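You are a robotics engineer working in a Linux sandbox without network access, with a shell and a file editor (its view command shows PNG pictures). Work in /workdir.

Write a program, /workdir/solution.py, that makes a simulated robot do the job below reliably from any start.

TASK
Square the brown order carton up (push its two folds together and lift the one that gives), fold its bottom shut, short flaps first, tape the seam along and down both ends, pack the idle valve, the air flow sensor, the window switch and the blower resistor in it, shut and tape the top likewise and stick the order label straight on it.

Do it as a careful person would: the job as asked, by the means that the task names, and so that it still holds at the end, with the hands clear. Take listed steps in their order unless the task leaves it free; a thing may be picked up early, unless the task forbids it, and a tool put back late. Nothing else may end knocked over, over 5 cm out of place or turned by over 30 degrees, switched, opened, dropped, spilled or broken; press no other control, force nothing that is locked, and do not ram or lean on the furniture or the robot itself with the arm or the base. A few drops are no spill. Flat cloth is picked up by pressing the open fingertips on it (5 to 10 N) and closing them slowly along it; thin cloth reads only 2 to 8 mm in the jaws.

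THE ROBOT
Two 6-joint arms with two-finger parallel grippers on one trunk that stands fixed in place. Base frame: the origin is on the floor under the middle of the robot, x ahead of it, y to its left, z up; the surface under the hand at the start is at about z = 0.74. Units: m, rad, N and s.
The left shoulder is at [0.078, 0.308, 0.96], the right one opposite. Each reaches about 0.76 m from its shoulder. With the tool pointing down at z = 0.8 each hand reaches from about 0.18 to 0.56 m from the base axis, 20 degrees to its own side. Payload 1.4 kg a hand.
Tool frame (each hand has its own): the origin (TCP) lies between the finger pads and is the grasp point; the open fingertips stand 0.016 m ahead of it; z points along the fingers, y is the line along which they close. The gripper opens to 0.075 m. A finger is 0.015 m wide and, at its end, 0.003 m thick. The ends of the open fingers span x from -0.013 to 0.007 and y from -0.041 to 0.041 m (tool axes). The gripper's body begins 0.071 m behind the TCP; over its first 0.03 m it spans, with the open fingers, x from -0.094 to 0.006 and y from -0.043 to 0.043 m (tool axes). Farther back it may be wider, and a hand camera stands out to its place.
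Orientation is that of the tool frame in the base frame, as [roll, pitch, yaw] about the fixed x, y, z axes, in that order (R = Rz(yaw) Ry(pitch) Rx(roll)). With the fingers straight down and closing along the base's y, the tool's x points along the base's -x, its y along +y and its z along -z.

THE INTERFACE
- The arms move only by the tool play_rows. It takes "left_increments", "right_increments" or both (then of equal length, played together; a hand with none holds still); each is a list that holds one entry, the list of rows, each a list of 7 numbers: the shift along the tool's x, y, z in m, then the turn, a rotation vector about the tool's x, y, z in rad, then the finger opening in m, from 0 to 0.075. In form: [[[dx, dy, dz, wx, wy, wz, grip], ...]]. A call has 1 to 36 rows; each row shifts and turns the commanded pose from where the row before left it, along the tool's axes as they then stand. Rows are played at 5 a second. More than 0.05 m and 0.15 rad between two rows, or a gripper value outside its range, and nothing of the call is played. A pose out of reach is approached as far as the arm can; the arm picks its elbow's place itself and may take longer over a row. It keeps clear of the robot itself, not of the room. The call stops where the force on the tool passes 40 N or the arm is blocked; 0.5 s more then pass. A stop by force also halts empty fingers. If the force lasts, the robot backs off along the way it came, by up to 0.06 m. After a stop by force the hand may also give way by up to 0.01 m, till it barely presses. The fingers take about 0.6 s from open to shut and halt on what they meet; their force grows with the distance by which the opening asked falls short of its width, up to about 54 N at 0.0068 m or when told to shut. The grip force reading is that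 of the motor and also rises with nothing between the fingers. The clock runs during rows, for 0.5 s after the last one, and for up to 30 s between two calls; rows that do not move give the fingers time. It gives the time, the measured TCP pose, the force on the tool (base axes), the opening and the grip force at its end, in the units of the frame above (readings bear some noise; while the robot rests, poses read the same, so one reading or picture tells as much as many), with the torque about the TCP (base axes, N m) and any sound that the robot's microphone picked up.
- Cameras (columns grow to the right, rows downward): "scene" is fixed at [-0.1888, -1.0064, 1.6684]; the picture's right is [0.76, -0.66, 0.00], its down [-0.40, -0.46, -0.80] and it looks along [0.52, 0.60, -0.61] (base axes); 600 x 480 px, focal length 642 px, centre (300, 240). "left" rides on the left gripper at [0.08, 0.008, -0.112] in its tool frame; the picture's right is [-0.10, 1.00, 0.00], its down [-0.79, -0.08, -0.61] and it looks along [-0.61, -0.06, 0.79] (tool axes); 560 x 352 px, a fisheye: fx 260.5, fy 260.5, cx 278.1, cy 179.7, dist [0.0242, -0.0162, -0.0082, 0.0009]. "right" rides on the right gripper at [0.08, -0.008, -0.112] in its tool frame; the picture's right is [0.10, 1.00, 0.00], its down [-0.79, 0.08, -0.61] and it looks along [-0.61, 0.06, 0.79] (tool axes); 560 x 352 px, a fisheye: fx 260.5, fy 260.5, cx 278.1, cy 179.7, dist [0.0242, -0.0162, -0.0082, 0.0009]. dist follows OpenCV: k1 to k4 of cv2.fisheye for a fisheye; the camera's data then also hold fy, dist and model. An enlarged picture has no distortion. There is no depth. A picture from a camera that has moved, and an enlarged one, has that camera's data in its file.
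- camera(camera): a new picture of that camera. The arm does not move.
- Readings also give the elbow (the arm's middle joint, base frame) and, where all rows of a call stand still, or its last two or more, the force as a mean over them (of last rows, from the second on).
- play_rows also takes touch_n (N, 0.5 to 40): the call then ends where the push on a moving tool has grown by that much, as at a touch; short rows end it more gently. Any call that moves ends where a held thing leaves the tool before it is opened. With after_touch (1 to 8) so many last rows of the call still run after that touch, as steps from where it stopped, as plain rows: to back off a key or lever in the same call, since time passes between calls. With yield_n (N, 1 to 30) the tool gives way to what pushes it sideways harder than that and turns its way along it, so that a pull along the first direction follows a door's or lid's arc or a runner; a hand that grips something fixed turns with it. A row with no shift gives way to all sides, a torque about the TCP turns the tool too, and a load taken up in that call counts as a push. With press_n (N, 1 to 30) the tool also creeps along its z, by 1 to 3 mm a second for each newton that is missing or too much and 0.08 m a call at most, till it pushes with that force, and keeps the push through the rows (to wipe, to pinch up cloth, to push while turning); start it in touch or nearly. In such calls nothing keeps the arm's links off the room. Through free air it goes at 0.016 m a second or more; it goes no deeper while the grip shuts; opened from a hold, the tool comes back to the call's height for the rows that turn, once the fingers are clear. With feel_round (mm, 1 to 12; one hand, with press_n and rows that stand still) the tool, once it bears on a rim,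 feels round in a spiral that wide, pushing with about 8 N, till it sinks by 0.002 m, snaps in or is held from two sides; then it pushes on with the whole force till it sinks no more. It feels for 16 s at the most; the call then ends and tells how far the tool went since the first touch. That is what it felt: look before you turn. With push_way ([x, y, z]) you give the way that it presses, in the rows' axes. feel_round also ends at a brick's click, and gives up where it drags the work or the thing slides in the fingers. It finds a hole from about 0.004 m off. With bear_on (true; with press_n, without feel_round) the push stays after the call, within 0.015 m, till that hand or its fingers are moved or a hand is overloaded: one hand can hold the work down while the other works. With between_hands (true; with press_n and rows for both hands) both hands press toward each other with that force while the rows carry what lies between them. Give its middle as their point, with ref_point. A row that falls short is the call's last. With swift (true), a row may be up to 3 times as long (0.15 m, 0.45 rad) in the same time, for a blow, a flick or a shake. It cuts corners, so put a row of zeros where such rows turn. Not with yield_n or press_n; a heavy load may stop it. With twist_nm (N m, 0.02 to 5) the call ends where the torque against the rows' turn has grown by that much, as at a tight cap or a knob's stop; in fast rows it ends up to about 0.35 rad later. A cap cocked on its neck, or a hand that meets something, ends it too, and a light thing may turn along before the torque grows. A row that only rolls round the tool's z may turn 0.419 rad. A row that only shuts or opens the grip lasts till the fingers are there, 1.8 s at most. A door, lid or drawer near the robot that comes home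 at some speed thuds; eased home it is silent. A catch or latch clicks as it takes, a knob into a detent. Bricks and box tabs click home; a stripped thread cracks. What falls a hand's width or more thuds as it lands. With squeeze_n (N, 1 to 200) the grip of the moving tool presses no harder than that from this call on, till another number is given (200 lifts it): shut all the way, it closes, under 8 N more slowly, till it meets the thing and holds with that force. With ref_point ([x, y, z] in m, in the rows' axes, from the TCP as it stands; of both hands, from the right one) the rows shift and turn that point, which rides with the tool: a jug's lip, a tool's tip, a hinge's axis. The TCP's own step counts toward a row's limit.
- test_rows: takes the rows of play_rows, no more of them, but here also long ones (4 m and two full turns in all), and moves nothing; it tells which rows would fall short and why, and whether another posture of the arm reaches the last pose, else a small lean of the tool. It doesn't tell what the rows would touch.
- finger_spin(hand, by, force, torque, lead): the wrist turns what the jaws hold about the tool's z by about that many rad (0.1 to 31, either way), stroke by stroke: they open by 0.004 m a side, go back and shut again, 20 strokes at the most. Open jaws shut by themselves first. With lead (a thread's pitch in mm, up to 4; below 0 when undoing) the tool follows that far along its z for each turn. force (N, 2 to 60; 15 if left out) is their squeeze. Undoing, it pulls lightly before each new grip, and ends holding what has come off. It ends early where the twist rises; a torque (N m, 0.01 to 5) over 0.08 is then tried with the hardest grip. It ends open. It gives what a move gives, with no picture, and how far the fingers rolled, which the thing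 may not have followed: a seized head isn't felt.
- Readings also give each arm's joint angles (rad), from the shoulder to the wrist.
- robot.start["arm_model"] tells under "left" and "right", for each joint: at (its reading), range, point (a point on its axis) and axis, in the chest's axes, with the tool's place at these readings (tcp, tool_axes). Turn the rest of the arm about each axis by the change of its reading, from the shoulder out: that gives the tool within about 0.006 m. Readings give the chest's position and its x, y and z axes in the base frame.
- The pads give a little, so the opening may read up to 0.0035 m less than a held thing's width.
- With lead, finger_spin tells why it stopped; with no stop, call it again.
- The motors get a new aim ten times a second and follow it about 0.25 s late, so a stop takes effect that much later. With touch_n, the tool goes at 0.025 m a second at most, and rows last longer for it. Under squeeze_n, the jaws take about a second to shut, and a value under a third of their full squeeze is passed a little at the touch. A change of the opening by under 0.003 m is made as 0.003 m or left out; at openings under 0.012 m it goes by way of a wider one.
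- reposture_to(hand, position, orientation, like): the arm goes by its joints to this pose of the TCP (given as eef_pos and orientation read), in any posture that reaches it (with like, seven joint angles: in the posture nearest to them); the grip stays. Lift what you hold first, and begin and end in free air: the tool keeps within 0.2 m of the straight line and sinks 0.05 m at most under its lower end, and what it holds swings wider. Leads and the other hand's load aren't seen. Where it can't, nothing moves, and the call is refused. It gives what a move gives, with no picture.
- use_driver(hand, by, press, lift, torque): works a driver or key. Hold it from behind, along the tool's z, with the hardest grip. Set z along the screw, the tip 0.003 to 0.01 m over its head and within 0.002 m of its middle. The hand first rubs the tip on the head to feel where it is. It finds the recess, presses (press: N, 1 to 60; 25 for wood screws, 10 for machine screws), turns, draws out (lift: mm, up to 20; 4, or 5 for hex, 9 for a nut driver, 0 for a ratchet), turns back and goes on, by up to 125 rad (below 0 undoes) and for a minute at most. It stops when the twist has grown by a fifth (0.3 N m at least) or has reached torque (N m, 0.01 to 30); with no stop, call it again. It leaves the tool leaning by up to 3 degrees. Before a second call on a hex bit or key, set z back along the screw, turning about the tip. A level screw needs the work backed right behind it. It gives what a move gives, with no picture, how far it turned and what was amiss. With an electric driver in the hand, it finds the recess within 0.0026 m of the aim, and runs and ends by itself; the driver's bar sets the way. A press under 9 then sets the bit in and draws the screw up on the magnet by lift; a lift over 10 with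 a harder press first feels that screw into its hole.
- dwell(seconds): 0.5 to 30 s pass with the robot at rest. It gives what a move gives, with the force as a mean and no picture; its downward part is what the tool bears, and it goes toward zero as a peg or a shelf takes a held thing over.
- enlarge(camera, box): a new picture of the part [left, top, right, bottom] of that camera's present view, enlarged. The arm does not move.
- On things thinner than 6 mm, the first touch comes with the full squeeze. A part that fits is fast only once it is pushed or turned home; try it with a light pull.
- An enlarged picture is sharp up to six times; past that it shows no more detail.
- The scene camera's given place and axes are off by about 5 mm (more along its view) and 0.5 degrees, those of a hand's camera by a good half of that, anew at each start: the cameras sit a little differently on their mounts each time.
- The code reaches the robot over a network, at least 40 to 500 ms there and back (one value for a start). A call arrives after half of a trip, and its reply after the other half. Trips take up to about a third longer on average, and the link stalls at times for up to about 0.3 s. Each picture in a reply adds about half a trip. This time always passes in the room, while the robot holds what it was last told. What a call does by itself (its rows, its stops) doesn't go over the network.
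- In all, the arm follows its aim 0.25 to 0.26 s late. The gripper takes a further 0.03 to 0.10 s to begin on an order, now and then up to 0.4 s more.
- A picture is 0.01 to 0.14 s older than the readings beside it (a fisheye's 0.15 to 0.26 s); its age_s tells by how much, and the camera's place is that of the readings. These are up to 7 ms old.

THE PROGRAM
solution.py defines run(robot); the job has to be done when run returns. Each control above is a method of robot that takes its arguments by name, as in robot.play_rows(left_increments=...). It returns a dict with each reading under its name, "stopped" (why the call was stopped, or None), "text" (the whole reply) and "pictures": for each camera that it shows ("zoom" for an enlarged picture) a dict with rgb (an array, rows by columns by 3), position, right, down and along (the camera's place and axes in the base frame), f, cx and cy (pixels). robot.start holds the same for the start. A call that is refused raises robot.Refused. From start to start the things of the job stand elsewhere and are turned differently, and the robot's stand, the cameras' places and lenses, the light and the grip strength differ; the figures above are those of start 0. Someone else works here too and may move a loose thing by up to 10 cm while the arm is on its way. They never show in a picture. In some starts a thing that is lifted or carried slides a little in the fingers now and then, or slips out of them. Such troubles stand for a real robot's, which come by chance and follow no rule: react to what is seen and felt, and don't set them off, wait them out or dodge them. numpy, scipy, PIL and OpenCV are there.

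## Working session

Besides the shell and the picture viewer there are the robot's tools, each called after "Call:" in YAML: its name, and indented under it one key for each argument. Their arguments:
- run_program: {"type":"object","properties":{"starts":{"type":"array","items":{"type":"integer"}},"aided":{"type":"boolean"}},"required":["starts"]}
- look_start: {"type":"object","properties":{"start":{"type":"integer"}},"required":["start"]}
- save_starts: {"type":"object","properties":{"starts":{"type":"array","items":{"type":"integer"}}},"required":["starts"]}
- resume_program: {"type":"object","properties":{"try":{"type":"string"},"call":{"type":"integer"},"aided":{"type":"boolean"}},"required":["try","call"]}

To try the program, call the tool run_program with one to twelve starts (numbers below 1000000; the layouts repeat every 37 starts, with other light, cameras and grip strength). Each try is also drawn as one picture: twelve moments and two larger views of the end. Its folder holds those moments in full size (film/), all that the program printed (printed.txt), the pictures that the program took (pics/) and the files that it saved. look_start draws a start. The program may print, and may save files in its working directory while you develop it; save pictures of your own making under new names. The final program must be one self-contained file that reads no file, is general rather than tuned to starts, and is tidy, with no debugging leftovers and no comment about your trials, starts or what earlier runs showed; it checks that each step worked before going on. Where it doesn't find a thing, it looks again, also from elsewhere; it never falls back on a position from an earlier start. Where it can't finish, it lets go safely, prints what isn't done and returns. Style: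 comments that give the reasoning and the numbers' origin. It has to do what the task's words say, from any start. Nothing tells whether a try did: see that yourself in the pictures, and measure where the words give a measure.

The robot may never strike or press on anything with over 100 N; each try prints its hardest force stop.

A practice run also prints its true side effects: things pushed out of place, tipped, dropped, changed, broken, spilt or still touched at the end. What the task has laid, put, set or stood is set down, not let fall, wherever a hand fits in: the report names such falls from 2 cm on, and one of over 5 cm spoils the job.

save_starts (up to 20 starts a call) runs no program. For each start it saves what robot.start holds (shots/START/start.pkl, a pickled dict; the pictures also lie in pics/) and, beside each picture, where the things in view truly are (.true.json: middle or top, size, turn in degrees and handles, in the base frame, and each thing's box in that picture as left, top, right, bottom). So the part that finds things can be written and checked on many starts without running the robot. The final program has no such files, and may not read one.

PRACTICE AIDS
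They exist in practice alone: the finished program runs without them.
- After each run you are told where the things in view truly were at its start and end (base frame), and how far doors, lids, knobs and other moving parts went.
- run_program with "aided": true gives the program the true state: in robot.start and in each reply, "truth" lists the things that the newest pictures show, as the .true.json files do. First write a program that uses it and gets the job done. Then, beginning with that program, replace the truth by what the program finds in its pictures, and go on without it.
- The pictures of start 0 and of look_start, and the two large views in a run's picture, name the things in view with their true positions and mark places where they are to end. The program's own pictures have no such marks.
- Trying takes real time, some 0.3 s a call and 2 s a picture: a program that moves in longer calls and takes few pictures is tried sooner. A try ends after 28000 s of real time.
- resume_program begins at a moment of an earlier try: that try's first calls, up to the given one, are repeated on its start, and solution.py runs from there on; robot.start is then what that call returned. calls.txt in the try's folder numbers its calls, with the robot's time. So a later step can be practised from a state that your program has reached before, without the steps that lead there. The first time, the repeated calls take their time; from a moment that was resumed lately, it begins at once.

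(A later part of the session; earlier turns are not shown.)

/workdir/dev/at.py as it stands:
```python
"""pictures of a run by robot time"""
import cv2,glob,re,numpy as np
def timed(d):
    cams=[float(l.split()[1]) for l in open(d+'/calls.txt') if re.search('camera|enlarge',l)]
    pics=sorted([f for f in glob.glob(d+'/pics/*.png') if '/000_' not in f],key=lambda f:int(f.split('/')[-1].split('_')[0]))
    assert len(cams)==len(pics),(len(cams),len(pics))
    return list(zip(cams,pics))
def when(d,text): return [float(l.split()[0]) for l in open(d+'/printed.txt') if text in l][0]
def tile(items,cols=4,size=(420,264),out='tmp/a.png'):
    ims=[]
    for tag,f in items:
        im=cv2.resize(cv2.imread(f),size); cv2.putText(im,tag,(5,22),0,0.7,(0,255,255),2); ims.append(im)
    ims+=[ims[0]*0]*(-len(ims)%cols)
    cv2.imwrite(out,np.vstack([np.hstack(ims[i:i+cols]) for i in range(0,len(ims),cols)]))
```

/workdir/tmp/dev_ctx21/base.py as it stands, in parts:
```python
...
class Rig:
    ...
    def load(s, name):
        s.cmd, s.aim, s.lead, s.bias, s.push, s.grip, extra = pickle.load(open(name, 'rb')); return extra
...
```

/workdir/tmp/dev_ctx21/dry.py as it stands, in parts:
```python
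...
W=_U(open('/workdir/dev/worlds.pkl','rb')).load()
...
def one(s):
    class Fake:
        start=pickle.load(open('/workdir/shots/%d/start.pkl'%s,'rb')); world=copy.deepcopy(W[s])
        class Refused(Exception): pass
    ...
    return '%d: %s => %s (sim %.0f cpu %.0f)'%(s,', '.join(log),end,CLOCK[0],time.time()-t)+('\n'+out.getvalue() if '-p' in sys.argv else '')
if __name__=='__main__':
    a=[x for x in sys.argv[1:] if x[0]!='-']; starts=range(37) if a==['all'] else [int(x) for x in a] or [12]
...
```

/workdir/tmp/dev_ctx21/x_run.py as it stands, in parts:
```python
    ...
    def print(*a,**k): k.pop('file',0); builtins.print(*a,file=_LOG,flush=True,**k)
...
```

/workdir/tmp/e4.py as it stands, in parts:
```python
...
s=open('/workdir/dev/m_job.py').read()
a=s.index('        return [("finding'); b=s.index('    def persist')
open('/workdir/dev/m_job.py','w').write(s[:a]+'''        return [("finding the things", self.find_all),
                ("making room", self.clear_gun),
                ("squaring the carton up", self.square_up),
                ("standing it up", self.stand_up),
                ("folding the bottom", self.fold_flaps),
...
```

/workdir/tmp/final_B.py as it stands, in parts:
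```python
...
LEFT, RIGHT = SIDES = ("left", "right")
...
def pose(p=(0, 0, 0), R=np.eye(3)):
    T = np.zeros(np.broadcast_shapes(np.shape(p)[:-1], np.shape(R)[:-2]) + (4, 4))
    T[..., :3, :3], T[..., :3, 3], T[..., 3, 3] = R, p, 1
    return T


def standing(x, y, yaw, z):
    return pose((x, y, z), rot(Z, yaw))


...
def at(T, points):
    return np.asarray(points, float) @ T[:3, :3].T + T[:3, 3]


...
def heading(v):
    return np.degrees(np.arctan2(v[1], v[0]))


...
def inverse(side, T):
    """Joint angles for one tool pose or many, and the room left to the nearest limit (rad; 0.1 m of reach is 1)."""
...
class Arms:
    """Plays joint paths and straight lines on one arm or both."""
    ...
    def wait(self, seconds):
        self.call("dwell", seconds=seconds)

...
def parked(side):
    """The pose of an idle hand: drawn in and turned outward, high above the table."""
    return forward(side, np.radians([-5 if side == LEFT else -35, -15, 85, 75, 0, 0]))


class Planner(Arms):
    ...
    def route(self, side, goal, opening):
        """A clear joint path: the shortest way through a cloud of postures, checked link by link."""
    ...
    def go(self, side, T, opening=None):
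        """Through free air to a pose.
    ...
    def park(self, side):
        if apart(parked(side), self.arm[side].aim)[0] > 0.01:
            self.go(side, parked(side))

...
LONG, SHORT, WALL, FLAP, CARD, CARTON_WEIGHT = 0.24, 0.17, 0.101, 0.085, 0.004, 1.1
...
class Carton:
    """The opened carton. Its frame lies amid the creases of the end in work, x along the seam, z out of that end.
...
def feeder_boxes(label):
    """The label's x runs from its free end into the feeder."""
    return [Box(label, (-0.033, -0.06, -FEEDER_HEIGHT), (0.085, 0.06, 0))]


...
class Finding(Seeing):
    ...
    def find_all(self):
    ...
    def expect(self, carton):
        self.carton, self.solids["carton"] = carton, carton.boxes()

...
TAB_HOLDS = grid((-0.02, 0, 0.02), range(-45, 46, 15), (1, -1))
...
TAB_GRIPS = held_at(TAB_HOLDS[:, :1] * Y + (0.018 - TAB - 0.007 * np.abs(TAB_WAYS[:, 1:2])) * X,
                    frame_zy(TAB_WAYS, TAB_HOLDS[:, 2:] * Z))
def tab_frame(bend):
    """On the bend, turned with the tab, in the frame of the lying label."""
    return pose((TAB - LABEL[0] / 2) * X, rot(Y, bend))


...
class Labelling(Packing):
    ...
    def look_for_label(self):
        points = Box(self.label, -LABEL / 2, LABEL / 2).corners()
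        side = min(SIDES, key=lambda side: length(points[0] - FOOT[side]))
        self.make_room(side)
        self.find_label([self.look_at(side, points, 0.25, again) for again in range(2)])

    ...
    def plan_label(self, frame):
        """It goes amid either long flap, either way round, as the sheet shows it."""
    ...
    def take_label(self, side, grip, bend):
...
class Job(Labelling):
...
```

View /workdir/tmp/a.png

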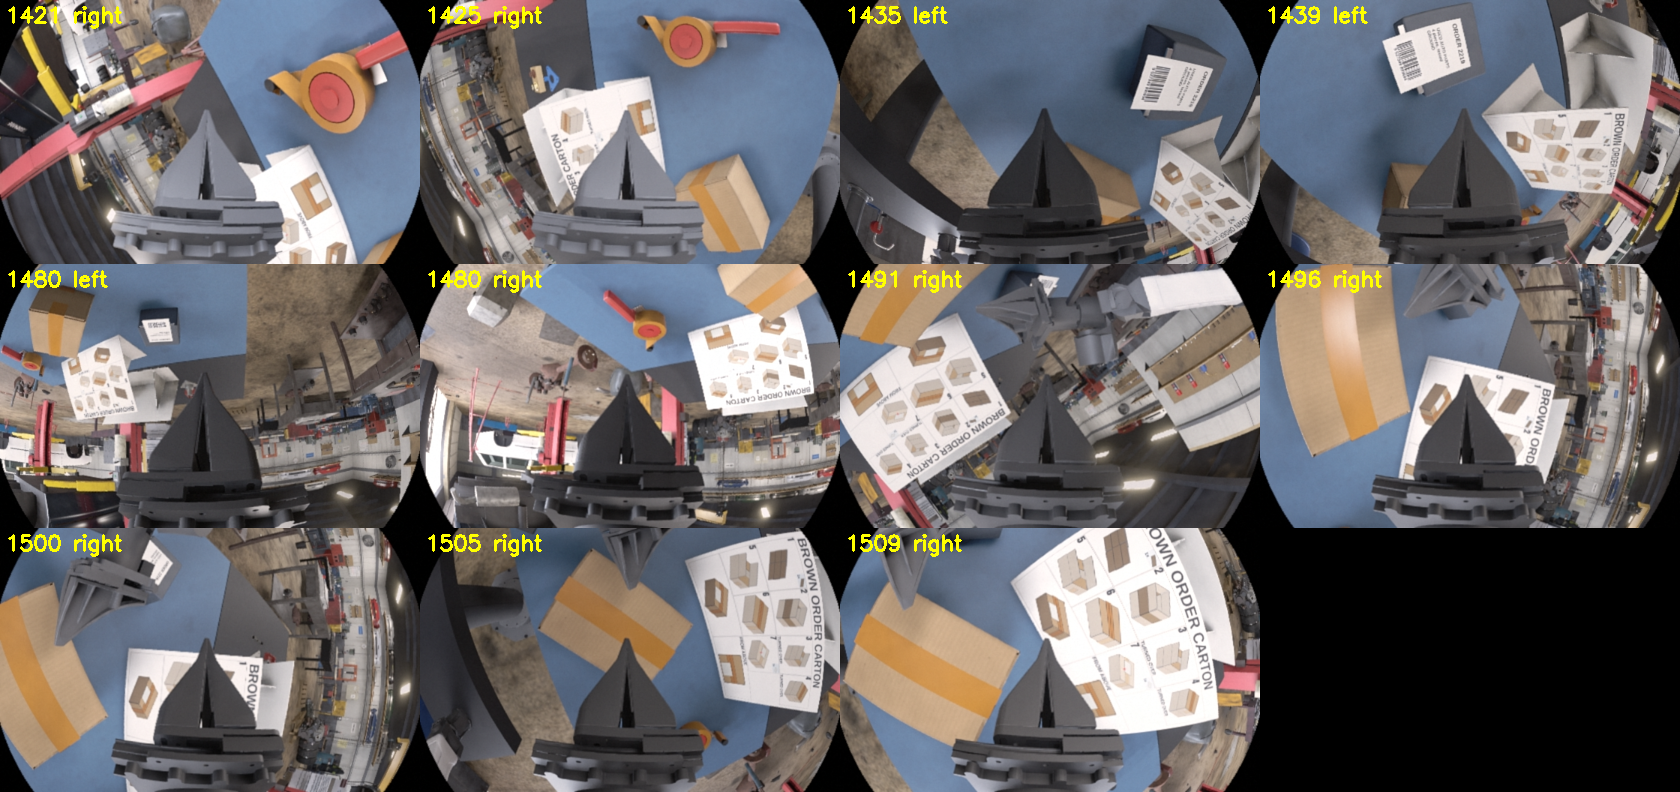

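```bash
cd /workdir; cat dev/stubs.py tmp/rv.py dev/go.sh; sed -n 1,188p dev/m_kin.py | grep -n "LOW\|HIGH\|def \|FOOT" ; cat runs/116_start182/pics/$(ls runs/116_start182/pics | grep json | sort -n | tail -1)
```

```text
def _find_all(self):
    self.__dict__.update(self.robot.world); self.eye=W['eye']; self.on_table=within(self.outline,GROUND)>.004
    for h,q in zip(SIDES,TOUR[-1]): self.arm[h].q=q.copy(); self.arm[h].grip=0; self.arm[h].sent=forward(h,q)
    self.gun_home=self.gun; self.wait(.5); self.expect_parts([pose((*b.frame[:2,3],self.table),b.frame[:3,:3]) for b in self.solids['parts']])
Finding.find_all=_find_all
class NoView:
    def hide_boxes(self,*a,**k): pass
class Patch:
    def __init__(self,*a): pass
    def under(self,s): return np.ones(1000)
Finding.look=lambda self,side:NoView()
Finding.fit_part=lambda self,v,guess,t=0:(guess,1,2000)
seen_parts=lambda *a:None
def _find_carton(self,rivals=(),shear=0,**k): self.carton.folded.update(k); self.expect(self.carton); self.view_carton(0); return 1
Finding.find_carton=_find_carton
def _fg(self,views): self.solids['gun']=gun_boxes(self.gun); return True
Finding.find_gun=_fg
_shove=Shoving.shove
def _sh(self,frame,thing,gyr,goal,own):
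    r=_shove(self,frame,thing,gyr,goal,own); LOG.append('SHOVE%d'%(100*gyr))
    return r
_drag=Shoving.drag
def _dr(self,tracks,press,boxes): LOG.append('DRAG%d:%d'%(len(tracks),press)); _drag(self,tracks,press,boxes)
Shoving.drag=_dr
Shoving.shove=_sh
Finding.find_flat=Finding.find_label=lambda self,views:None
patches_of=lambda *a,**k:[]
fit=lambda patches,model,guess,*a,**k:(np.asarray(guess,float),1)
def _grasp(self,side,widths,squeeze): self.set_grip(side,np.mean(widths),7); a=self.arm[side]; a.held,a.taken_at=a.gap,a.aim
Arms.grasp=_grasp
Taping.check_strip=lambda *a:None
_lay=Taping.lay_strip
Taping.lay_strip=lambda self:(_lay(self),True)[1]
_missed=Missed.__init__
def _m(self,*a): LOG.append('MISSED(%s in %s)'%(a[0][4:],'>'.join(f.name for f in traceback.extract_stack()[-6:-1] if f.name not in('persist','run','go','route','line')))); _missed(self,*a)
Missed.__init__=_m
def _lfp(self,count,near):
    if len(self.parts)<count: raise Failed('parts')
    return True
Finding.look_for_parts=_lfp
_route=Planner.route
def _rt(self,side,goal,opening):
    try: return _route(self,side,goal,opening)
    except Missed:
        for q in (self.arm[side].q,goal):
            c,f=self.gaps(side,q,[],opening); t={n:round(1000*self.gaps(side,q,b,opening,alone=True)[1].min()) for n,b in self.solids.items()}
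            LOG.append('NOWAY(%s q%s mate %.0f ball %d %s)'%(forward(side,q)[:3,3].round(2),np.degrees(q).round().astype(int),1000*f.min(),f.argmin(),{n:v for n,v in t.items() if v<30}))
        raise
Planner.route=_rt

if os.environ.get('TOP'):
    exec(open('/workdir/tmp/top.py').read().split('\n',1)[1].rsplit('if __name__',1)[0]); IMS=[]
    def _w(cls,name):
        f=getattr(cls,name)
        def h(self,*a,**k):
            try: return f(self,*a,**k)
            finally: IMS.append(topview(self,name+' '+LOG[-1][:30],k=190)); sheet(IMS[-20:],5)
        setattr(cls,name,h)
    for n in ('clear_flat','lay_ready','move_towards','stow','turn_upright','lay_gun_ready','stick_label','free_part'): _w(Job,n)

Taping.find_gun_in_hand=lambda self:None
Job.find_slide=lambda g:pose()
exec(open('tmp/st.py').read())
import re,glob
def views_before(d,n,count,g):
    """the last count hand views up to call n"""
    calls=[l for l in open(d+'/calls.txt').read().split('\n') if l.strip()]; k=0; files=[]
    pics=sorted([f for f in glob.glob(d+'/pics/*.png') if '/000_' not in f],key=lambda f:int(f.split('/')[-1].split('_')[0]))
    cams=[l for l in calls if re.search(r'camera|enlarge',l)]
    num=lambda l:int(re.search(r'\d+',l)[0])
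    sel=[f for f,l in zip(pics,cams) if num(l)<=n][-count:]; views=[]
    for f in sel:
        p=loadpic(f); side=f.split('_')[-1][:-4]; v=View(side,p); a=g.arm[side]
        nominal=g.eye[side][0]@inv(a.mount); q=inverse(side,v.frame@inv(nominal))[0]; a.sliding=np.zeros(6); q=q+a.unread(q)
        v.joints,v.frame=q,forward(side,q)@g.eye[side][0]; v.hide(*body_balls(side,q,0)); v.mark_table(g.outline,g.table); views.append(v)
    return views
#!/bin/bash
# go.sh 'settings' : build the dev program
cd /workdir; echo "$1" | dev/mk.sh $(cat dev/mods) x_run
33:def length(v):
37:def unit(v):
42:def dot(a, b):
46:def cross(a, b):
51:def turn_by(vector):
55:def turn_of(R):
59:def rot(axis, degrees):
63:def pose(p=(0, 0, 0), R=np.eye(3)):
69:def standing(x, y, yaw, z):
73:def inv(T):
77:def at(T, points):
81:def frame_zx(z, x):
87:def frame_zy(z, y):
91:def between(A, B, t):
96:def apart(A, B):
102:def heading(v):
106:def wrap(degrees, period=360):
114:FOOT = {LEFT: np.array([0.06, 0.3, 0.96]), RIGHT: np.array([0.06, -0.3, 0.96])}
119:LOW = np.array([-2.58, -1.536, 0.035, -1.536, -1.536, -2.059])
120:HIGH = np.array([2.58, 2.059, 3.054, 1.536, 1.536, 2.059])
126:def arm_plane(q1):
132:def inverse(side, T):
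135:    wrist = T[..., :3, :3] @ WRIST_IN_TOOL + T[..., :3, 3] - FOOT[side]
150:    return q, np.minimum.reduce([np.minimum(q - LOW, HIGH - q).min(-1), 10 * spare, 20 * (spare - 0.005)])
153:def skeleton(side, q):
159:    def lean(angle):
163:    shoulder = FOOT[side] + SHOULDER * out
171:    points = np.stack([FOOT[side] + 0 * out, shoulder, elbow, cuff, wrist, wrist], -2)
176:def forward(side, q):
180:def lever(side, q, point):
186:def held_at(point, R, in_tool=TIP):
{"position": [0.4396, -0.1888, 1.1473], "right": [0.9741, -0.2249, 0.0228], "down": [-0.2259, -0.9668, 0.1198], "along": [-0.0049, -0.1217, -0.9926], "f": 260.5, "cx": 278.1, "cy": 179.7, "fy": 260.5, "dist": [0.0242, -0.0162, -0.0082, 0.0009], "model": "fisheye", "age_s": 0.181}
```

View /workdir/runs/116_start182/film/10_1517s.png

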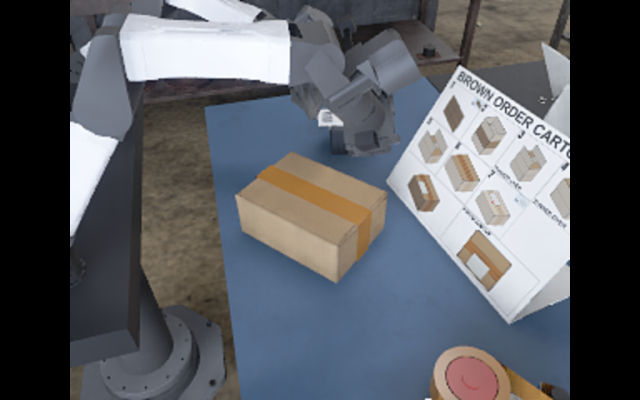

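Call:
save_starts:
  starts: [177,182,187]

```text
shots/177: start.pkl, pics/000_scene.true.json, pics/000_right.true.json, pics/000_left.true.json
shots/182: start.pkl, pics/000_scene.true.json, pics/000_right.true.json, pics/000_left.true.json
shots/187: start.pkl, pics/000_scene.true.json, pics/000_right.true.json, pics/000_left.true.json
```

```bash
cd /workdir; sed -n 108,188p dev/m_kin.py; cat dev/x_run.py | head -60; python3 -c "
import json
for n in ('scene',):
    d=json.load(open('shots/182/pics/000_%s.true.json'%n)); print(json.dumps(d)[:2500])
"; grep -n "def find_label" -A22 dev/m_find.py
```

```text
# ------------------------------------------------------------------ kinematics
# Lengths and ranges are those of robot.start["arm_model"]: a turntable, three
# pitch joints in one upright plane, then the wrist's yaw and roll.

FOOT = {LEFT: np.array([0.06, 0.3, 0.96]), RIGHT: np.array([0.06, -0.3, 0.96])}
SHOULDER, UPPER, FORE, WRIST = 0.02, 0.264, 0.2523, 0.074
FORE_BEND = np.arctan2(0.06, 0.245)
LEAST_BEND = 0.3                              # with the elbow straighter, its friction alone reads as 40 N on the tool
WRIST_IN_TOOL = np.array([-0.044, 0, -0.1663])
LOW = np.array([-2.58, -1.536, 0.035, -1.536, -1.536, -2.059])
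HIGH = np.array([2.58, 2.059, 3.054, 1.536, 1.536, 2.059])
SWEEP = np.array([0.45, 0.45, 0.4, 0.26, 0.22, 0.2])      # about how far the hand moves for a radian of each joint
TIP = np.array([0, 0, 0.016])
OPEN = 0.075


def arm_plane(q1):
    """Unit vectors along and across the upright plane that the arm works in."""
    zero = np.zeros_like(q1)
    return np.stack([np.cos(q1), np.sin(q1), zero], -1), np.stack([-np.sin(q1), np.cos(q1), zero], -1)


def inverse(side, T):
    """Joint angles for one tool pose or many, and the room left to the nearest limit (rad; 0.1 m of reach is 1)."""
    x, z = T[..., :3, 0], T[..., :3, 2]
    wrist = T[..., :3, :3] @ WRIST_IN_TOOL + T[..., :3, 3] - FOOT[side]
    q1 = np.arctan2(wrist[..., 1], wrist[..., 0])
    out, across = arm_plane(q1)
    pitch = np.arctan2(dot(z, out), z[..., 2]) % (2 * np.pi)
    q5 = np.arcsin(np.clip(dot(z, across), -1, 1))
    x0 = np.cos(pitch)[..., None] * out - np.sin(pitch)[..., None] * Z
    q6 = np.arctan2(dot(cross(x0, x), z), dot(x0, x))
    r = dot(wrist, out) - WRIST * np.sin(pitch) - SHOULDER
    h = wrist[..., 2] - WRIST * np.cos(pitch)
    span = np.hypot(r, h)
    bend = np.arccos(np.clip((span ** 2 - UPPER ** 2 - FORE ** 2) / (2 * UPPER * FORE), -1, np.cos(LEAST_BEND)))
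    q2 = np.arctan2(r, h) - np.arctan2(FORE * np.sin(bend), UPPER + FORE * np.cos(bend))
    q3 = bend + FORE_BEND
    q = np.stack([q1, q2, q3, pitch - q2 - q3, q5, q6], -1)
    spare = UPPER + FORE - span               # the least bend takes 0.005 of it
    return q, np.minimum.reduce([np.minimum(q - LOW, HIGH - q).min(-1), 10 * spare, 20 * (spare - 0.005)])


def skeleton(side, q):
    """Tool pose, and a point and the axis of each joint, for one set of joint angles or many."""
    q = np.asarray(q, float)
    out, across = arm_plane(q[..., 0])
    q2, q3, q4, q5, q6 = (q[..., k, None] for k in range(1, 6))

    def lean(angle):
        return np.sin(angle) * out + np.cos(angle) * Z

    pitch = q2 + q3 + q4
    shoulder = FOOT[side] + SHOULDER * out
    elbow = shoulder + UPPER * lean(q2)
    cuff = elbow + FORE * lean(q2 + q3 - FORE_BEND)
    wrist = cuff + WRIST * lean(pitch)
    z = np.cos(q5) * lean(pitch) + np.sin(q5) * across
    x0 = lean(pitch + np.pi / 2)
    x = np.cos(q6) * x0 + np.sin(q6) * cross(z, x0)
    R = np.stack([x, cross(z, x), z], -1)
    points = np.stack([FOOT[side] + 0 * out, shoulder, elbow, cuff, wrist, wrist], -2)
    axes = np.stack([Z + 0 * out, across, across, across, -x0, z], -2)
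    return pose(wrist - R @ WRIST_IN_TOOL, R), points, axes


def forward(side, q):
    return skeleton(side, q)[0]


def lever(side, q, point):
    """How a point of the tool moves with each joint (6 x 3)."""
    T, points, axes = skeleton(side, q)
    return cross(axes, at(T, point) - points)


def held_at(point, R, in_tool=TIP):
    """The tool pose that puts a point of the tool, by default the fingertips, there."""
    return pose(np.asarray(point, float) - R @ in_tool, R)
import builtins,traceback
if not DRY:
    _LOG=open('log.txt','w')
    def print(*a,**k): k.pop('file',0); builtins.print(*a,file=_LOG,flush=True,**k)
def run(robot):
    global TRACE
    TRACE=not DRY
    g=Job(robot); steps=g.steps(); k=FIRST
    if RESUME and not DRY: load(g,*RESUME); FIX(g)
    try:
        for k in range(0 if DRY else FIRST,LAST):
            print('== %d %s [%d] t=%.0f'%(k,steps[k][0],NCALL[0],g.readings['clock']))
            g.persist(steps[k][1]); save(g,'s%d'%(k+1) if k else 'found')
        builtins.print('DONE',LAST)
    except (Failed,robot.Refused) as e:
        if DRY: raise
        print(traceback.format_exc()); builtins.print('FAILED step',k,e)
    except Exception:
        print(traceback.format_exc()); raise
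    g.let_go(); DRY or box_true(g)
RESUME=None; FIRST=0; LAST=13; LIMIT=9000; FIX=lambda g:None
{"time_s": 0.0, "things": [{"name": "brown order carton", "centre": [0.537, -0.177, 0.751], "size": [0.24, 0.101, 0.004], "yaw": -98.0, "tilt": 0, "foot_top_z": [0.749, 0.753]}, {"name": "idle valve", "centre": [0.399, 0.016, 0.767], "size": [0.07, 0.049, 0.036], "yaw": 36.0, "tilt": 0, "foot_top_z": [0.749, 0.785], "box": [194, 186, 231, 220]}, {"name": "brown order carton inside", "top": [0.493, -0.171, 0.838], "size": [0.228, 0.158], "yaw": -98.0}, {"name": "air flow sensor", "centre": [0.507, 0.263, 0.762], "size": [0.078, 0.05, 0.026], "yaw": 56.0, "tilt": 0, "foot_top_z": [0.749, 0.775], "box": [230, 123, 251, 146]}, {"name": "window switch", "centre": [0.354, -0.161, 0.765], "size": [0.078, 0.04, 0.031], "yaw": 85.0, "tilt": 0, "foot_top_z": [0.749, 0.78], "box": [189, 247, 215, 287]}, {"name": "blower resistor", "centre": [0.429, 0.11, 0.764], "size": [0.07, 0.044, 0.03], "yaw": -3.0, "tilt": 0, "foot_top_z": [0.749, 0.779], "box": [202, 165, 237, 187]}, {"name": "order label", "centre": [0.654, 0.08, 0.825], "size": [0.076, 0.114, 0.0], "yaw": -104.0, "tilt": 0, "foot_top_z": [0.824, 0.825], "box": [297, 130, 353, 151]}, {"name": "brown order carton front bottom flap", "centre": [0.444, -0.164, 0.751], "handles": [[0.415, -0.12, 0.751]], "moves": "turns", "axis": [0.14, 0.99, 0.0], "pivot": [0.487, -0.17, 0.751], "now": 0.0, "shut_open": [90.0, 0.0], "box": [227, 223, 279, 282]}, {"name": "brown order carton left bottom flap", "centre": [0.453, -0.129, 0.758], "handles": [[0.415, -0.152, 0.759]], "moves": "turns", "axis": [-0.14, -0.99, 0.03], "pivot": [0.496, -0.136, 0.758], "now": 0.0, "shut_open": [90.0, 0.0], "box": [229, 217, 282, 281]}, {"name": "brown order carton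 back bottom flap", "centre": [0.42, -0.332, 0.761], "handles": [[0.38, -0.366, 0.761]], "moves": "turns", "axis": [-0.14, -0.99, 0.0], "pivot": [0.463, -0.338, 0.761], "now": 0.0, "shut_open": [90.0, 0.0], "box": [230, 277, 296, 404]}, {"name": "brown order carton left wall", "centre": [0.542, -0.142, 0.758], "moves": "turns", "axis": [-0.99, 0.14, 0.0], "pivot": [0.53, -0.226, 0.759], "now": 2.0, "shut_open": [90.0, 0.0], "box": [272, 212, 335, 275]}, {"name": "brown order carton right bottom flap", "centre": [0.419, -0.367, 0.754], "handles": [[0.388, -0.335, 0.753]], "moves": "turns", "axis": [0.14, 0.99, -0.03], "pivot": [0.462, -0.373, 0.754], "now": -0.0, "shut_open": [90.0, 0.0], "box": [239, 396, 296, 405]}, {"name": "brown order carton back wall", "centre": [0.513, -0.345
185:    def find_label(self, views):
186-        height = self.table + FEEDER_HEIGHT
187-        guess = rectangle(likest(blobs((fused(views, "paper", height) > 0) & self.on_table, 0.04), LABEL[:2], "label"))[0]
188-        found, _ = fit(patches_of(views, "paper", (*guess[:2], height), 0.1),
189-                       lambda *place: [Box(standing(*place, height), -LABEL / 2, LABEL / 2).corners()], guess, (0.004, 0.004, 3))
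190-        # The feeder hands the label out towards the worker.
191-        self.label = standing(*found[:2], wrap(found[2], 180), height)
192-        self.solids["feeder"] = feeder_boxes(self.label)
193-
194-    def expect_parts(self, parts):
195-        self.parts, self.solids["parts"] = list(parts), [*map(part_box, parts)]
196-
197-    def find_parts(self, views, count, region=True, pixels=700):
198-        """Whatever else lies on that region of the table and has a part's size. Tells whether there are that many.
199-        A part fills 200 to 600 pixels in each of up to five views, a seam or shadow far fewer."""
200-        height, found = self.table + PART[2] / 2, []
201-        known = self.boxes("trunk", "parts") + TRUNK[:1] + ([hull(self.carton.height).placed(self.carton.frame)] if self.carton else [])
202-        for view in views:
203-            view.hide_boxes(known + [Box(self.label, -LABEL / 2, LABEL / 2)])
204-        clear = np.min([box.distance(GROUND + height * Z) for box in known], 0) > 0.008
205-        for cells in blobs((fused(views, "part", height) > 0.4) & self.on_table & clear & region, 0.012):
206-            sides = rectangle(cells)[1]
207-            if 0.0006 < len(cells) * CELL ** 2 < 0.009 and (sides > (0.04, 0.016)).all() and min(length(cells[0] - FOOT[side][:2]) for side in SIDES) < 0.85:
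```

```bash
cd /workdir; dev/go.sh 'LAST=13' >/dev/null; cat > tmp/lab.py <<'E'
import sys; sys.argv=['x']
src0=open('/workdir/dev/dry.py').read(); exec(src0[:src0.index("if __name__=='__main__'")])
def mk(s):
    class Fake:
        start=pickle.load(open('/workdir/shots/%d/start.pkl'%s,'rb')); world=copy.deepcopy(W[s%37])
        class Refused(Exception): pass
    g=Job(Fake()); g.find_all(); return g
np.set_printoptions(precision=3,suppress=True,linewidth=200)
E
cat > tmp/t.py <<'E'
exec(open('tmp/lab.py').read())
g=mk(34); print(g.label[:3,3],heading(g.label[:3,0]),g.table,{n:len(b) for n,b in g.solids.items()})
g.solids['parts']=[]
for x,y,yaw in ((0.42,-0.2,-75),(0.44,-0.15,-70),(0.4,-0.22,-80),(0.45,-0.2,-65)):
    g.expect(Carton(standing(x,y,yaw,g.table+WALL+CARD),WALL+CARD)); g.carton.folded=dict.fromkeys(g.carton.folded,90); g.expect(g.carton)
    cost,side,grip,first,place,last=g.plan_label(g.carton.frame)
    T=g.label@tab_frame(first)@grip; ahead=g.label[:3,0]
    k=np.abs(TAB_GRIPS-grip).sum((1,2)).argmin()
    print(round(cost,1),side,TAB_HOLDS[k],first,last,place[:3,3],heading(place[:3,0]))
    for P in (pose(-0.03*ahead)@T,T,pose(0.012*ahead+0.07*Z)@T,pose(.09*Z)@place@tab_frame(last)@grip):
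        q,room=inverse(side,P); print('   ',P[:3,3],np.degrees(q).round(),room.round(2))
E
python3 tmp/t.py; python3 - <<'E'
exec(open('/workdir/dev/at.py').read())
import json
for t,f in timed('/workdir/runs/116_start182'):
    if 1430<t<1495: print(t,f,json.load(open(f[:-3]+'json'))['position'])
E
```

```text
1435.6 /workdir/runs/116_start182/pics/701_left.png [0.5002, 0.2284, 1.0137]
1439.6 /workdir/runs/116_start182/pics/705_left.png [0.5696, 0.1436, 1.0985]
1480.5 /workdir/runs/116_start182/pics/723_left.png [0.199, 0.292, 1.1809]
1480.8 /workdir/runs/116_start182/pics/724_right.png [0.1641, -0.3875, 1.1811]
1491.3 /workdir/runs/116_start182/pics/728_right.png [0.3549, -0.2459, 1.1021]
```

```bash
cd /workdir; python3 tmp/t.py; echo rc $?; tail -5 solution.py; grep -n "__main__" dev/dry.py dev/stubs.py
```

```text
rc 0
LAST=13
import os as _os, sys as _sys, threading as _th
def _kill():
    print('WATCHDOG'); _sys.stdout.flush(); _os._exit(3)
_t = _th.Timer(float(globals().get('LIMIT', 900)), _kill); _t.daemon = True; _t.start()
dev/dry.py:37:if __name__=='__main__':
```

```bash
cd /workdir; grep -n "^DRY\|DRY *=" solution.py; sed -i "s/sys.argv=\['x'\]/sys.argv=['dry.py']/" tmp/lab.py; rm -f log.txt; python3 tmp/t.py
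```

```text
2867:DRY='dry' in sys.argv[0]
[0.654 0.08  0.808] -13.999999999986 0.733 {'trunk': 2, 'carton': 3, 'sheet': 2, 'gun': 3, 'feeder': 1, 'parts': 4}
1.1 left [ 0. 15. -1.] 10 32 [ 0.379 -0.211  0.84 ] -74.999999999925
    [0.57  0.097 0.814] [-25.  58. 121. -78.  26. -92.] 0.18
    [0.599 0.089 0.814] [-24.  60. 113. -72.  25. -92.] 0.28
    [0.611 0.087 0.884] [-24.  47. 114. -60.  25. -92.] 0.45
    [ 0.362 -0.163  0.95 ] [-51.  25. 107. -11.  -6. -77.] 0.71
1.1 left [  0. -15.   1.] 10 32 [ 0.4   -0.165  0.84 ] -69.99999999992998
    [0.572 0.105 0.814] [-24.  58. 121. -79.  -5.  88.] 0.15
    [0.601 0.097 0.814] [-23.  60. 113. -73.  -6.  88.] 0.25
    [0.613 0.095 0.884] [-23.  47. 114. -62.  -6.  88.] 0.46
    [ 0.387 -0.116  0.95 ] [-45.  21. 111.  -3. -35. 106.] 0.21
1.1 left [ 0. 15. -1.] 10 32 [ 0.358 -0.227  0.84 ] -79.99999999991999
    [0.57  0.097 0.814] [-25.  58. 121. -78.  26. -92.] 0.18
    [0.599 0.089 0.814] [-24.  60. 113. -72.  25. -92.] 0.28
    [0.611 0.087 0.884] [-24.  47. 114. -60.  25. -92.] 0.45
    [ 0.345 -0.178  0.95 ] [-52.  26. 105. -10.  -9. -76.] 0.74
1.1 left [ 0. 15. -1.] 10 32 [ 0.489 -0.182  0.84 ] -64.99999999993499
    [0.57  0.097 0.814] [-25.  58. 121. -78.  26. -92.] 0.18
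    [0.599 0.089 0.814] [-24.  60. 113. -72.  25. -92.] 0.28
    [0.611 0.087 0.884] [-24.  47. 114. -60.  25. -92.] 0.45
    [ 0.463 -0.138  0.95 ] [-42.  33.  95.  -7.  -5. -78.] 0.7
```

```bash
cd /workdir; cat > tmp/set.txt <<'E'
LIMIT=900
def run(robot):
    g=Job(robot); g.find_all(); g.solids['parts']=[]
    c0=Arms.call
    def call(self,control,**a):
        r=c0(self,control,**a)
        if control!='camera':
            arm=self.arm[LEFT]
            extra=[l for l in r['text'].splitlines() if not re.match(r'(left|right|chest|clock)',l)]
            builtins.print(control,[len(v[0]) for k,v in a.items() if k.endswith('increments')],'lag',(1000*arm.lag).round(1),'q',np.degrees(arm.q).round(),'dq',np.degrees(arm.joints-arm.q).round(1),' '.join(extra)[:150])
        return r
    g.park(RIGHT); g.park(LEFT)
    Arms.call=call
    g.expect(Carton(standing(0.42,-0.2,-75,g.table+WALL+CARD),WALL+CARD)); g.carton.folded=dict.fromkeys(g.carton.folded,90); g.expect(g.carton)
    g.look_for_label()
    cost, side, grip, first, place, last = g.plan_label(g.carton.frame)
    builtins.print(g.label[:3,3],heading(g.label[:3,0]),g.table,side,TAB_HOLDS[np.abs(TAB_GRIPS-grip).sum((1,2)).argmin()],first)
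    g.take_label(side,grip,first)
    g.wait(.6); g.call('camera',camera='left'); g.call('camera',camera='scene')
E
dev/go.sh "$(cat tmp/set.txt)"
```

```text
(no output)
```

Call:
run_program:
  starts: [182]

```text
start 182: the program ran to its end; ended at 102 s after 45 calls; force stops 0; side effects: wj label is still touched; picture: runs/118_start182/film.png
truly, at the start (base frame, m): brown order carton middle [0.537, -0.177, 0.751], turned -98.0 degrees; idle valve middle [0.399, 0.016, 0.767], turned 36.0 degrees; brown order carton inside top [0.493, -0.171, 0.838], turned -98.0 degrees; air flow sensor middle [0.507, 0.263, 0.762], turned 56.0 degrees; window switch middle [0.354, -0.161, 0.765], turned 85.0 degrees; blower resistor middle [0.429, 0.11, 0.764], turned -3.0 degrees; order label middle [0.654, 0.08, 0.825], turned -104.0 degrees; brown order carton front bottom flap middle [0.444, -0.164, 0.751], turned to 0.0 degrees (shut 90.0, open 0.0); brown order carton left bottom flap middle [0.453, -0.129, 0.758], turned to 0.0 degrees (shut 90.0, open 0.0); brown order carton back bottom flap middle [0.42, -0.332, 0.761], turned to 0.0 degrees (shut 90.0, open 0.0); brown order carton left wall middle [0.542, -0.142, 0.758], turned to 2.0 degrees (shut 90.0, open 0.0); brown order carton right bottom flap middle [0.419, -0.367, 0.754], turned to -0.0 degrees (shut 90.0, open 0.0); brown order carton back wall middle [0.513, -0.345, 0.761], turned to 178.0 degrees (shut 90.0, open 0.0); brown order carton right wall middle [0.508, -0.38, 0.754], turned to 2.0 degrees (shut 90.0, open 0.0); brown order carton left top flap middle [0.631, -0.155, 0.758], turned to 0.0 degrees (shut 90.0, open 0.0); brown order carton front top flap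 middle [0.63, -0.19, 0.751], turned to 0.0 degrees (shut 90.0, open 0.0)
truly, at the end (base frame, m): idle valve middle [0.399, 0.016, 0.767], turned 36.0 degrees; brown order carton inside top [0.493, -0.171, 0.838], turned -98.0 degrees; air flow sensor middle [0.507, 0.263, 0.762], turned 56.0 degrees; window switch middle [0.354, -0.161, 0.765], turned 85.0 degrees; blower resistor middle [0.429, 0.11, 0.764], turned -3.0 degrees; order label middle [0.657, 0.079, 0.876], turned -104.0 degrees; label feeder middle [0.68, 0.074, 0.787], turned -104.0 degrees; brown order carton left wall middle [0.542, -0.142, 0.758], turned to 2.0 degrees (shut 90.0, open 0.0); brown order carton left top flap middle [0.631, -0.155, 0.758], turned to 0.0 degrees (shut 90.0, open 0.0); brown order carton left bottom flap middle [0.453, -0.129, 0.758], turned to 0.0 degrees (shut 90.0, open 0.0); brown order carton front top flap middle [0.63, -0.19, 0.751], turned to 0.0 degrees (shut 90.0, open 0.0); brown order carton front bottom flap middle [0.444, -0.164, 0.751], turned to 0.0 degrees (shut 90.0, open 0.0); brown order carton right bottom flap middle [0.419, -0.367, 0.754], turned to -0.0 degrees (shut 90.0, open 0.0); brown order carton back bottom flap middle [0.42, -0.332, 0.761], turned to 0.0 degrees (shut 90.0, open 0.0)
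truly, parts that move: brown order carton front bottom flap turns from 90 (shut) to 0 (open) degrees: 0 at the start, 0 to 0 on the way, 0 at the end; brown order carton left bottom flap turns from 90 (shut) to 0 (open) degrees: 0 at the start, 0 to 0 on the way, 0 at the end; brown order carton back bottom flap turns from 90 (shut) to 0 (open) degrees: 0 at the start, 0 to 0 on the way, 0 at the end; brown order carton left wall turns from 90 (shut) to 0 (open) degrees: 2 at the start, 2 to 2 on the way, 2 at the end; brown order carton right bottom flap turns from 90 (shut) to 0 (open) degrees: -0 at the start, -0 to -0 on the way, -0 at the end; brown order carton back wall turns from 90 (shut) to 0 (open) degrees: 178 at the start, 178 to 178 on the way, 178 at the end; brown order carton right wall turns from 90 (shut) to 0 (open) degrees: 2 at the start, 2 to 2 on the way, 2 at the end; brown order carton left top flap turns from 90 (shut) to 0 (open) degrees: 0 at the start, 0 to 0 on the way, 0 at the end
play_rows [16] lag [ 0.1 -0.6 -5.7] q [-23.  40.  66.  70.  -8.  73.] dq [ 0.1  0.7  0.1 -0.4 -0.3 -0.3] 
dwell [] lag [ 0.1 -0.6 -5.7] q [-23.  40.  66.  70.  -8.  73.] dq [ 0.   0.6  0.3 -0.6 -0.2 -0.2] 
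play_rows [8] lag [-0.6 -2.2 -1.2] q [-30.  53.  37.  61.  12.  81.] dq [-0.2  0.2 -0.2  0.  -0.2 -0.1] 
dwell [] lag [ 0.5 -2.2 -0.7] q [-30.  53.  37.  61.  12.  81.] dq [-0.2  0.   0.2 -0.5 -0.  -0.1] 
[0.6443 0.0891 0.8142] -12.661445589205258 0.7392191307492029 left [ 0. 15. -1.] 10
play_rows [36] lag [ 98.4  69.7 133.3] q [-26.  55. 124. -79.  28. -92.] dq [ 12.1 -15.7 -15.8  24.3  -9.1  25.9] 
play_rows [11] lag [-2.6  2.  -9.5] q [-26.  55. 124. -79.  28. -92.] dq [ 0.2  0.5  0.3  0.6 -0.2  0.2] 
play_rows [4] lag [0.8 0.6 0.1] q [-25.  57. 117. -73.  27. -92.] dq [ 0.2  0.6 -0.2 -1.2 -0.3  0.1] 
play_rows [6] lag [ 1.3  0.5 -0.3] q [-25.  57. 117. -73.  27. -92.] dq [ 0.2  0.6 -0.4 -0.9 -0.3  0.1] 
play_rows [15] lag [-1.1  0.6 -2.9] q [-24.  45. 117. -61.  26. -92.] dq [ 0.1  0.4  0.3 -0.7 -0.2  0.2] 
dwell [] lag [-1.3  1.  -3.6] q [-24.  45. 117. -61.  26. -92.] dq [ 0.1  0.3  0.4 -0.6 -0.3  0.2]
```

```bash
cd /workdir; grep -n reposture runs/116_start182/calls.txt | head; python3 - <<'E'
exec(open('/workdir/dev/at.py').read())
import json
for d,t0,t1 in (('118_start182',55,200),('116_start182',1040,1490)):
  for t,f in timed('/workdir/runs/'+d):
    if t0<t<t1 and 'left' in f: j=json.load(open(f[:-3]+'json')); print(d,t,f.split('/')[-1],j['position'],j['along'],j['right'])
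E
for d in runs/115_* runs/116_*; do echo -n "$(grep -c reposture $d/calls.txt) "; done
```

```text
387:387 920.8 s reposture_to
631:631 1465.4 s reposture_to
118_start182 75.8 043_left.png [0.4999, 0.2301, 1.01] [-0.0668, -0.7374, -0.6722] [0.9759, -0.1887, 0.1101]
118_start182 79.8 047_left.png [0.5709, 0.1433, 1.0942] [0.2375, -0.6533, -0.7188] [0.7414, -0.3562, 0.5688]
118_start182 101.1 057_left.png [0.4903, 0.0041, 0.9199] [0.7779, 0.6279, -0.0231] [-0.096, 0.0825, -0.992]
116_start182 1067.2 523_left.png [0.1997, 0.2943, 1.1799] [0.9746, -0.1218, -0.188] [0.1369, 0.9881, 0.0697]
116_start182 1099.0 536_left.png [0.1997, 0.2943, 1.1799] [0.9746, -0.1218, -0.1879] [0.1369, 0.9881, 0.0698]
116_start182 1129.1 550_left.png [0.1997, 0.2943, 1.1799] [0.9746, -0.1217, -0.1878] [0.1368, 0.9881, 0.0698]
116_start182 1151.3 559_left.png [0.1997, 0.2943, 1.18] [0.9746, -0.1217, -0.1878] [0.1368, 0.9881, 0.0698]
116_start182 1183.7 575_left.png [0.3804, 0.0685, 1.0578] [0.6592, -0.7513, -0.0317] [0.4582, 0.3679, 0.8092]
116_start182 1211.9 588_left.png [0.199, 0.2917, 1.1799] [0.9716, -0.1478, -0.185] [0.159, 0.9862, 0.0467]
116_start182 1244.8 604_left.png [0.3997, -0.0302, 0.9922] [0.3442, -0.9285, -0.1394] [0.9385, 0.3361, 0.0791]
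116_start182 1378.8 668_left.png [0.1979, 0.2921, 1.182] [0.9686, -0.1419, -0.2042] [0.1531, 0.9874, 0.04]
116_start182 1435.6 701_left.png [0.5002, 0.2284, 1.0137] [-0.0697, -0.7364, -0.6729] [0.975, -0.1929, 0.1102]
116_start182 1439.6 705_left.png [0.5696, 0.1436, 1.0985] [0.2324, -0.6569, -0.7174] [0.7414, -0.3577, 0.5678]
116_start182 1480.5 723_left.png [0.199, 0.292, 1.1809] [0.9663, -0.1426, -0.2145] [0.1558, 0.9867, 0.0458]
2 0 0 0 2 0 0 1 2 2 2 0 0 1 0 18 4 2 0 4 0 0 22 0 
```

```bash
cd /workdir; dev/go.sh 'LAST=13' >/dev/null; ls runs/118_start182; cat tmp/st.py; cat > tmp/t.py <<'E'
exec(open('tmp/lab.py').read())
g=mk(34); g.solids['parts']=[]
g.table=0.7392; g.label=standing(0.6443,0.0891,-12.66,0.8142); g.solids['feeder']=feeder_boxes(g.label)
g.arm[RIGHT].q=inverse(RIGHT,parked(RIGHT))[0]
seen_={}
for x,y,yaw in product((0.38,0.42,0.46),(-0.2,-0.15,-0.1,-0.05),(-80,-65,-50)):
    g.expect(Carton(standing(x,y,yaw,g.table+WALL+CARD),WALL+CARD)); g.carton.folded=dict.fromkeys(g.carton.folded,90); g.expect(g.carton)
    cost,side,grip,first,place,last=g.plan_label(g.carton.frame)
    T=g.label@tab_frame(first)@grip; ahead=g.label[:3,0]
    k=np.abs(TAB_GRIPS-grip).sum((1,2)).argmin()
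    g.arm[LEFT].q=np.radians([-30,53,37,61,12,81])
    q,room=inverse(side,pose(-0.03*ahead)@T)
    try: n=len(g.route(side,q,0.055))
    except Missed: n=-1
    print(x,y,yaw,round(cost,1),side,TAB_HOLDS[k],first,last,np.degrees(q).round(),room.round(2),n)
E
python3 tmp/t.py
```

```text
calls.txt
film
film.png
log.txt
pics
printed.txt
solution.py
exec(open('tmp/c1.py').read().split("if __name")[0])
DRY=True
def state(run,name):
    class F: start=pickle.load(open('shots/1/start.pkl','rb'))
    g=Job(F()); load(g,run,name); return g
0.38 -0.2 -80 1.1 left [ 0. 15. -1.] 10 32 [-26.  55. 124. -79.  28. -92.] 0.16 32
0.38 -0.2 -65 1.0 left [  0.02 -30.    -1.  ] 10 22 [ -3.  60. 111. -71. -40. -88.] 0.31 30
0.38 -0.2 -50 1.0 left [  0.02 -30.    -1.  ] 10 22 [ -3.  60. 111. -71. -40. -88.] 0.31 30
0.38 -0.15 -80 1.1 left [-0.02  0.    1.  ] 10 32 [-34.  57. 118. -75.  21.  86.] 0.23 28
0.38 -0.15 -65 1.0 left [  0.02 -30.    -1.  ] 10 22 [ -3.  60. 111. -71. -40. -88.] 0.31 30
0.38 -0.15 -50 1.0 left [  0.02 -30.    -1.  ] 10 22 [ -3.  60. 111. -71. -40. -88.] 0.31 30
0.38 -0.1 -80 1.3 left [  0.02 -15.    -1.  ] 10 32 [ -8.  57. 120. -77. -20. -89.] 0.18 32
0.38 -0.1 -65 1.0 left [  0.02 -30.    -1.  ] 10 22 [ -3.  60. 111. -71. -40. -88.] 0.31 30
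0.38 -0.1 -50 1.0 left [  0.02 -30.    -1.  ] 10 22 [ -3.  60. 111. -71. -40. -88.] 0.31 30
0.38 -0.05 -80 1.7 left [  0.02 -15.    -1.  ] 30 32 [ -8.  43. 116. -38. -19. -88.] 0.53 25
0.38 -0.05 -65 1.0 left [  0.02 -30.    -1.  ] 10 22 [ -3.  60. 111. -71. -40. -88.] 0.31 30
0.38 -0.05 -50 1.0 left [  0.02 -30.    -1.  ] 10 22 [ -3.  60. 111. -71. -40. -88.] 0.31 30
0.42 -0.2 -80 1.1 left [ 0. 15. -1.] 10 32 [-26.  55. 124. -79.  28. -92.] 0.16 32
0.42 -0.2 -65 1.0 left [  0.02 -30.    -1.  ] 10 22 [ -3.  60. 111. -71. -40. -88.] 0.31 30
0.42 -0.2 -50 1.0 left [  0.02 -30.    -1.  ] 10 22 [ -3.  60. 111. -71. -40. -88.] 0.31 30
0.42 -0.15 -80 1.1 left [-0.02  0.    1.  ] 10 32 [-34.  57. 118. -75.  21.  86.] 0.23 29
0.42 -0.15 -65 1.0 left [  0.02 -30.    -1.  ] 10 22 [ -3.  60. 111. -71. -40. -88.] 0.31 30
0.42 -0.15 -50 1.0 left [  0.02 -30.    -1.  ] 10 22 [ -3.  60. 111. -71. -40. -88.] 0.31 30
0.42 -0.1 -80 1.3 left [  0.02 -15.    -1.  ] 10 32 [ -8.  57. 120. -77. -20. -89.] 0.18 32
0.42 -0.1 -65 1.0 left [  0.02 -30.    -1.  ] 10 22 [ -3.  60. 111. -71. -40. -88.] 0.31 30
0.42 -0.1 -50 1.0 left [  0.02 -30.    -1.  ] 10 22 [ -3.  60. 111. -71. -40. -88.] 0.31 30
0.42 -0.05 -80 1.6 left [  0.02 -15.    -1.  ] 30 32 [ -8.  43. 116. -38. -19. -88.] 0.53 25
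0.42 -0.05 -65 1.1 left [  0.02 -30.    -1.  ] 10 22 [ -3.  60. 111. -71. -40. -88.] 0.31 30
0.42 -0.05 -50 1.0 left [  0.02 -30.    -1.  ] 10 22 [ -3.  60. 111. -71. -40. -88.] 0.31 30
0.46 -0.2 -80 1.1 left [-0.02 30.    1.  ] 10 22 [-42.  65.  96. -54.  58.  81.] 0.52 22
0.46 -0.2 -65 1.1 left [ 0. 15. -1.] 10 32 [-26.  55. 124. -79.  28. -92.] 0.16 28
0.46 -0.2 -50 1.0 left [  0.02 -30.    -1.  ] 10 22 [ -3.  60. 111. -71. -40. -88.] 0.31 30
0.46 -0.15 -80 1.3 left [ 0.02  0.   -1.  ] 10 32 [-15.  56. 125. -81.   2. -90.] 0.13 33
0.46 -0.15 -65 1.1 left [  0. -15.   1.] 10 32 [-24.  56. 125. -81.  -4.  88.] 0.12 27
0.46 -0.15 -50 1.0 left [  0.02 -30.    -1.  ] 10 22 [ -3.  60. 111. -71. -40. -88.] 0.31 30
0.46 -0.1 -80 1.5 left [  0. -15.  -1.] 10 42 [-11.  57. 121. -78. -17. -90.] 0.18 32
0.46 -0.1 -65 1.0 left [  0.02 -30.    -1.  ] 10 22 [ -3.  60. 111. -71. -40. -88.] 0.31 30
0.46 -0.1 -50 1.0 left [  0.02 -30.    -1.  ] 10 22 [ -3.  60. 111. -71. -40. -88.] 0.31 30
0.46 -0.05 -80 1.9 left [  0. -15.  -1.] 30 42 [-11.  43. 117. -39. -16. -89.] 0.5 25
0.46 -0.05 -65 1.0 left [  0.02 -30.    -1.  ] 10 22 [ -3.  60. 111. -71. -40. -88.] 0.31 30
0.46 -0.05 -50 1.1 left [  0.02 -30.    -1.  ] 10 22 [ -3.  60. 111. -71. -40. -88.] 0.31 30
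```

```bash
cd /workdir; python3 - <<'E'
s=open('tmp/set.txt').read()
s=s.replace('standing(0.42,-0.2,-75','standing(0.42,-0.15,-62').replace("[:150]","[:400]")
s+="""    swing=pose(0.1*Z)@place@tab_frame(last)@grip
    with suppress(Missed): g.go(side,swing)
    g.wait(.6); g.call('camera',camera='left'); g.call('camera',camera='scene')
"""
open('tmp/set.txt','w').write(s)
E
dev/go.sh "$(cat tmp/set.txt)"
```

```text
(no output)
```

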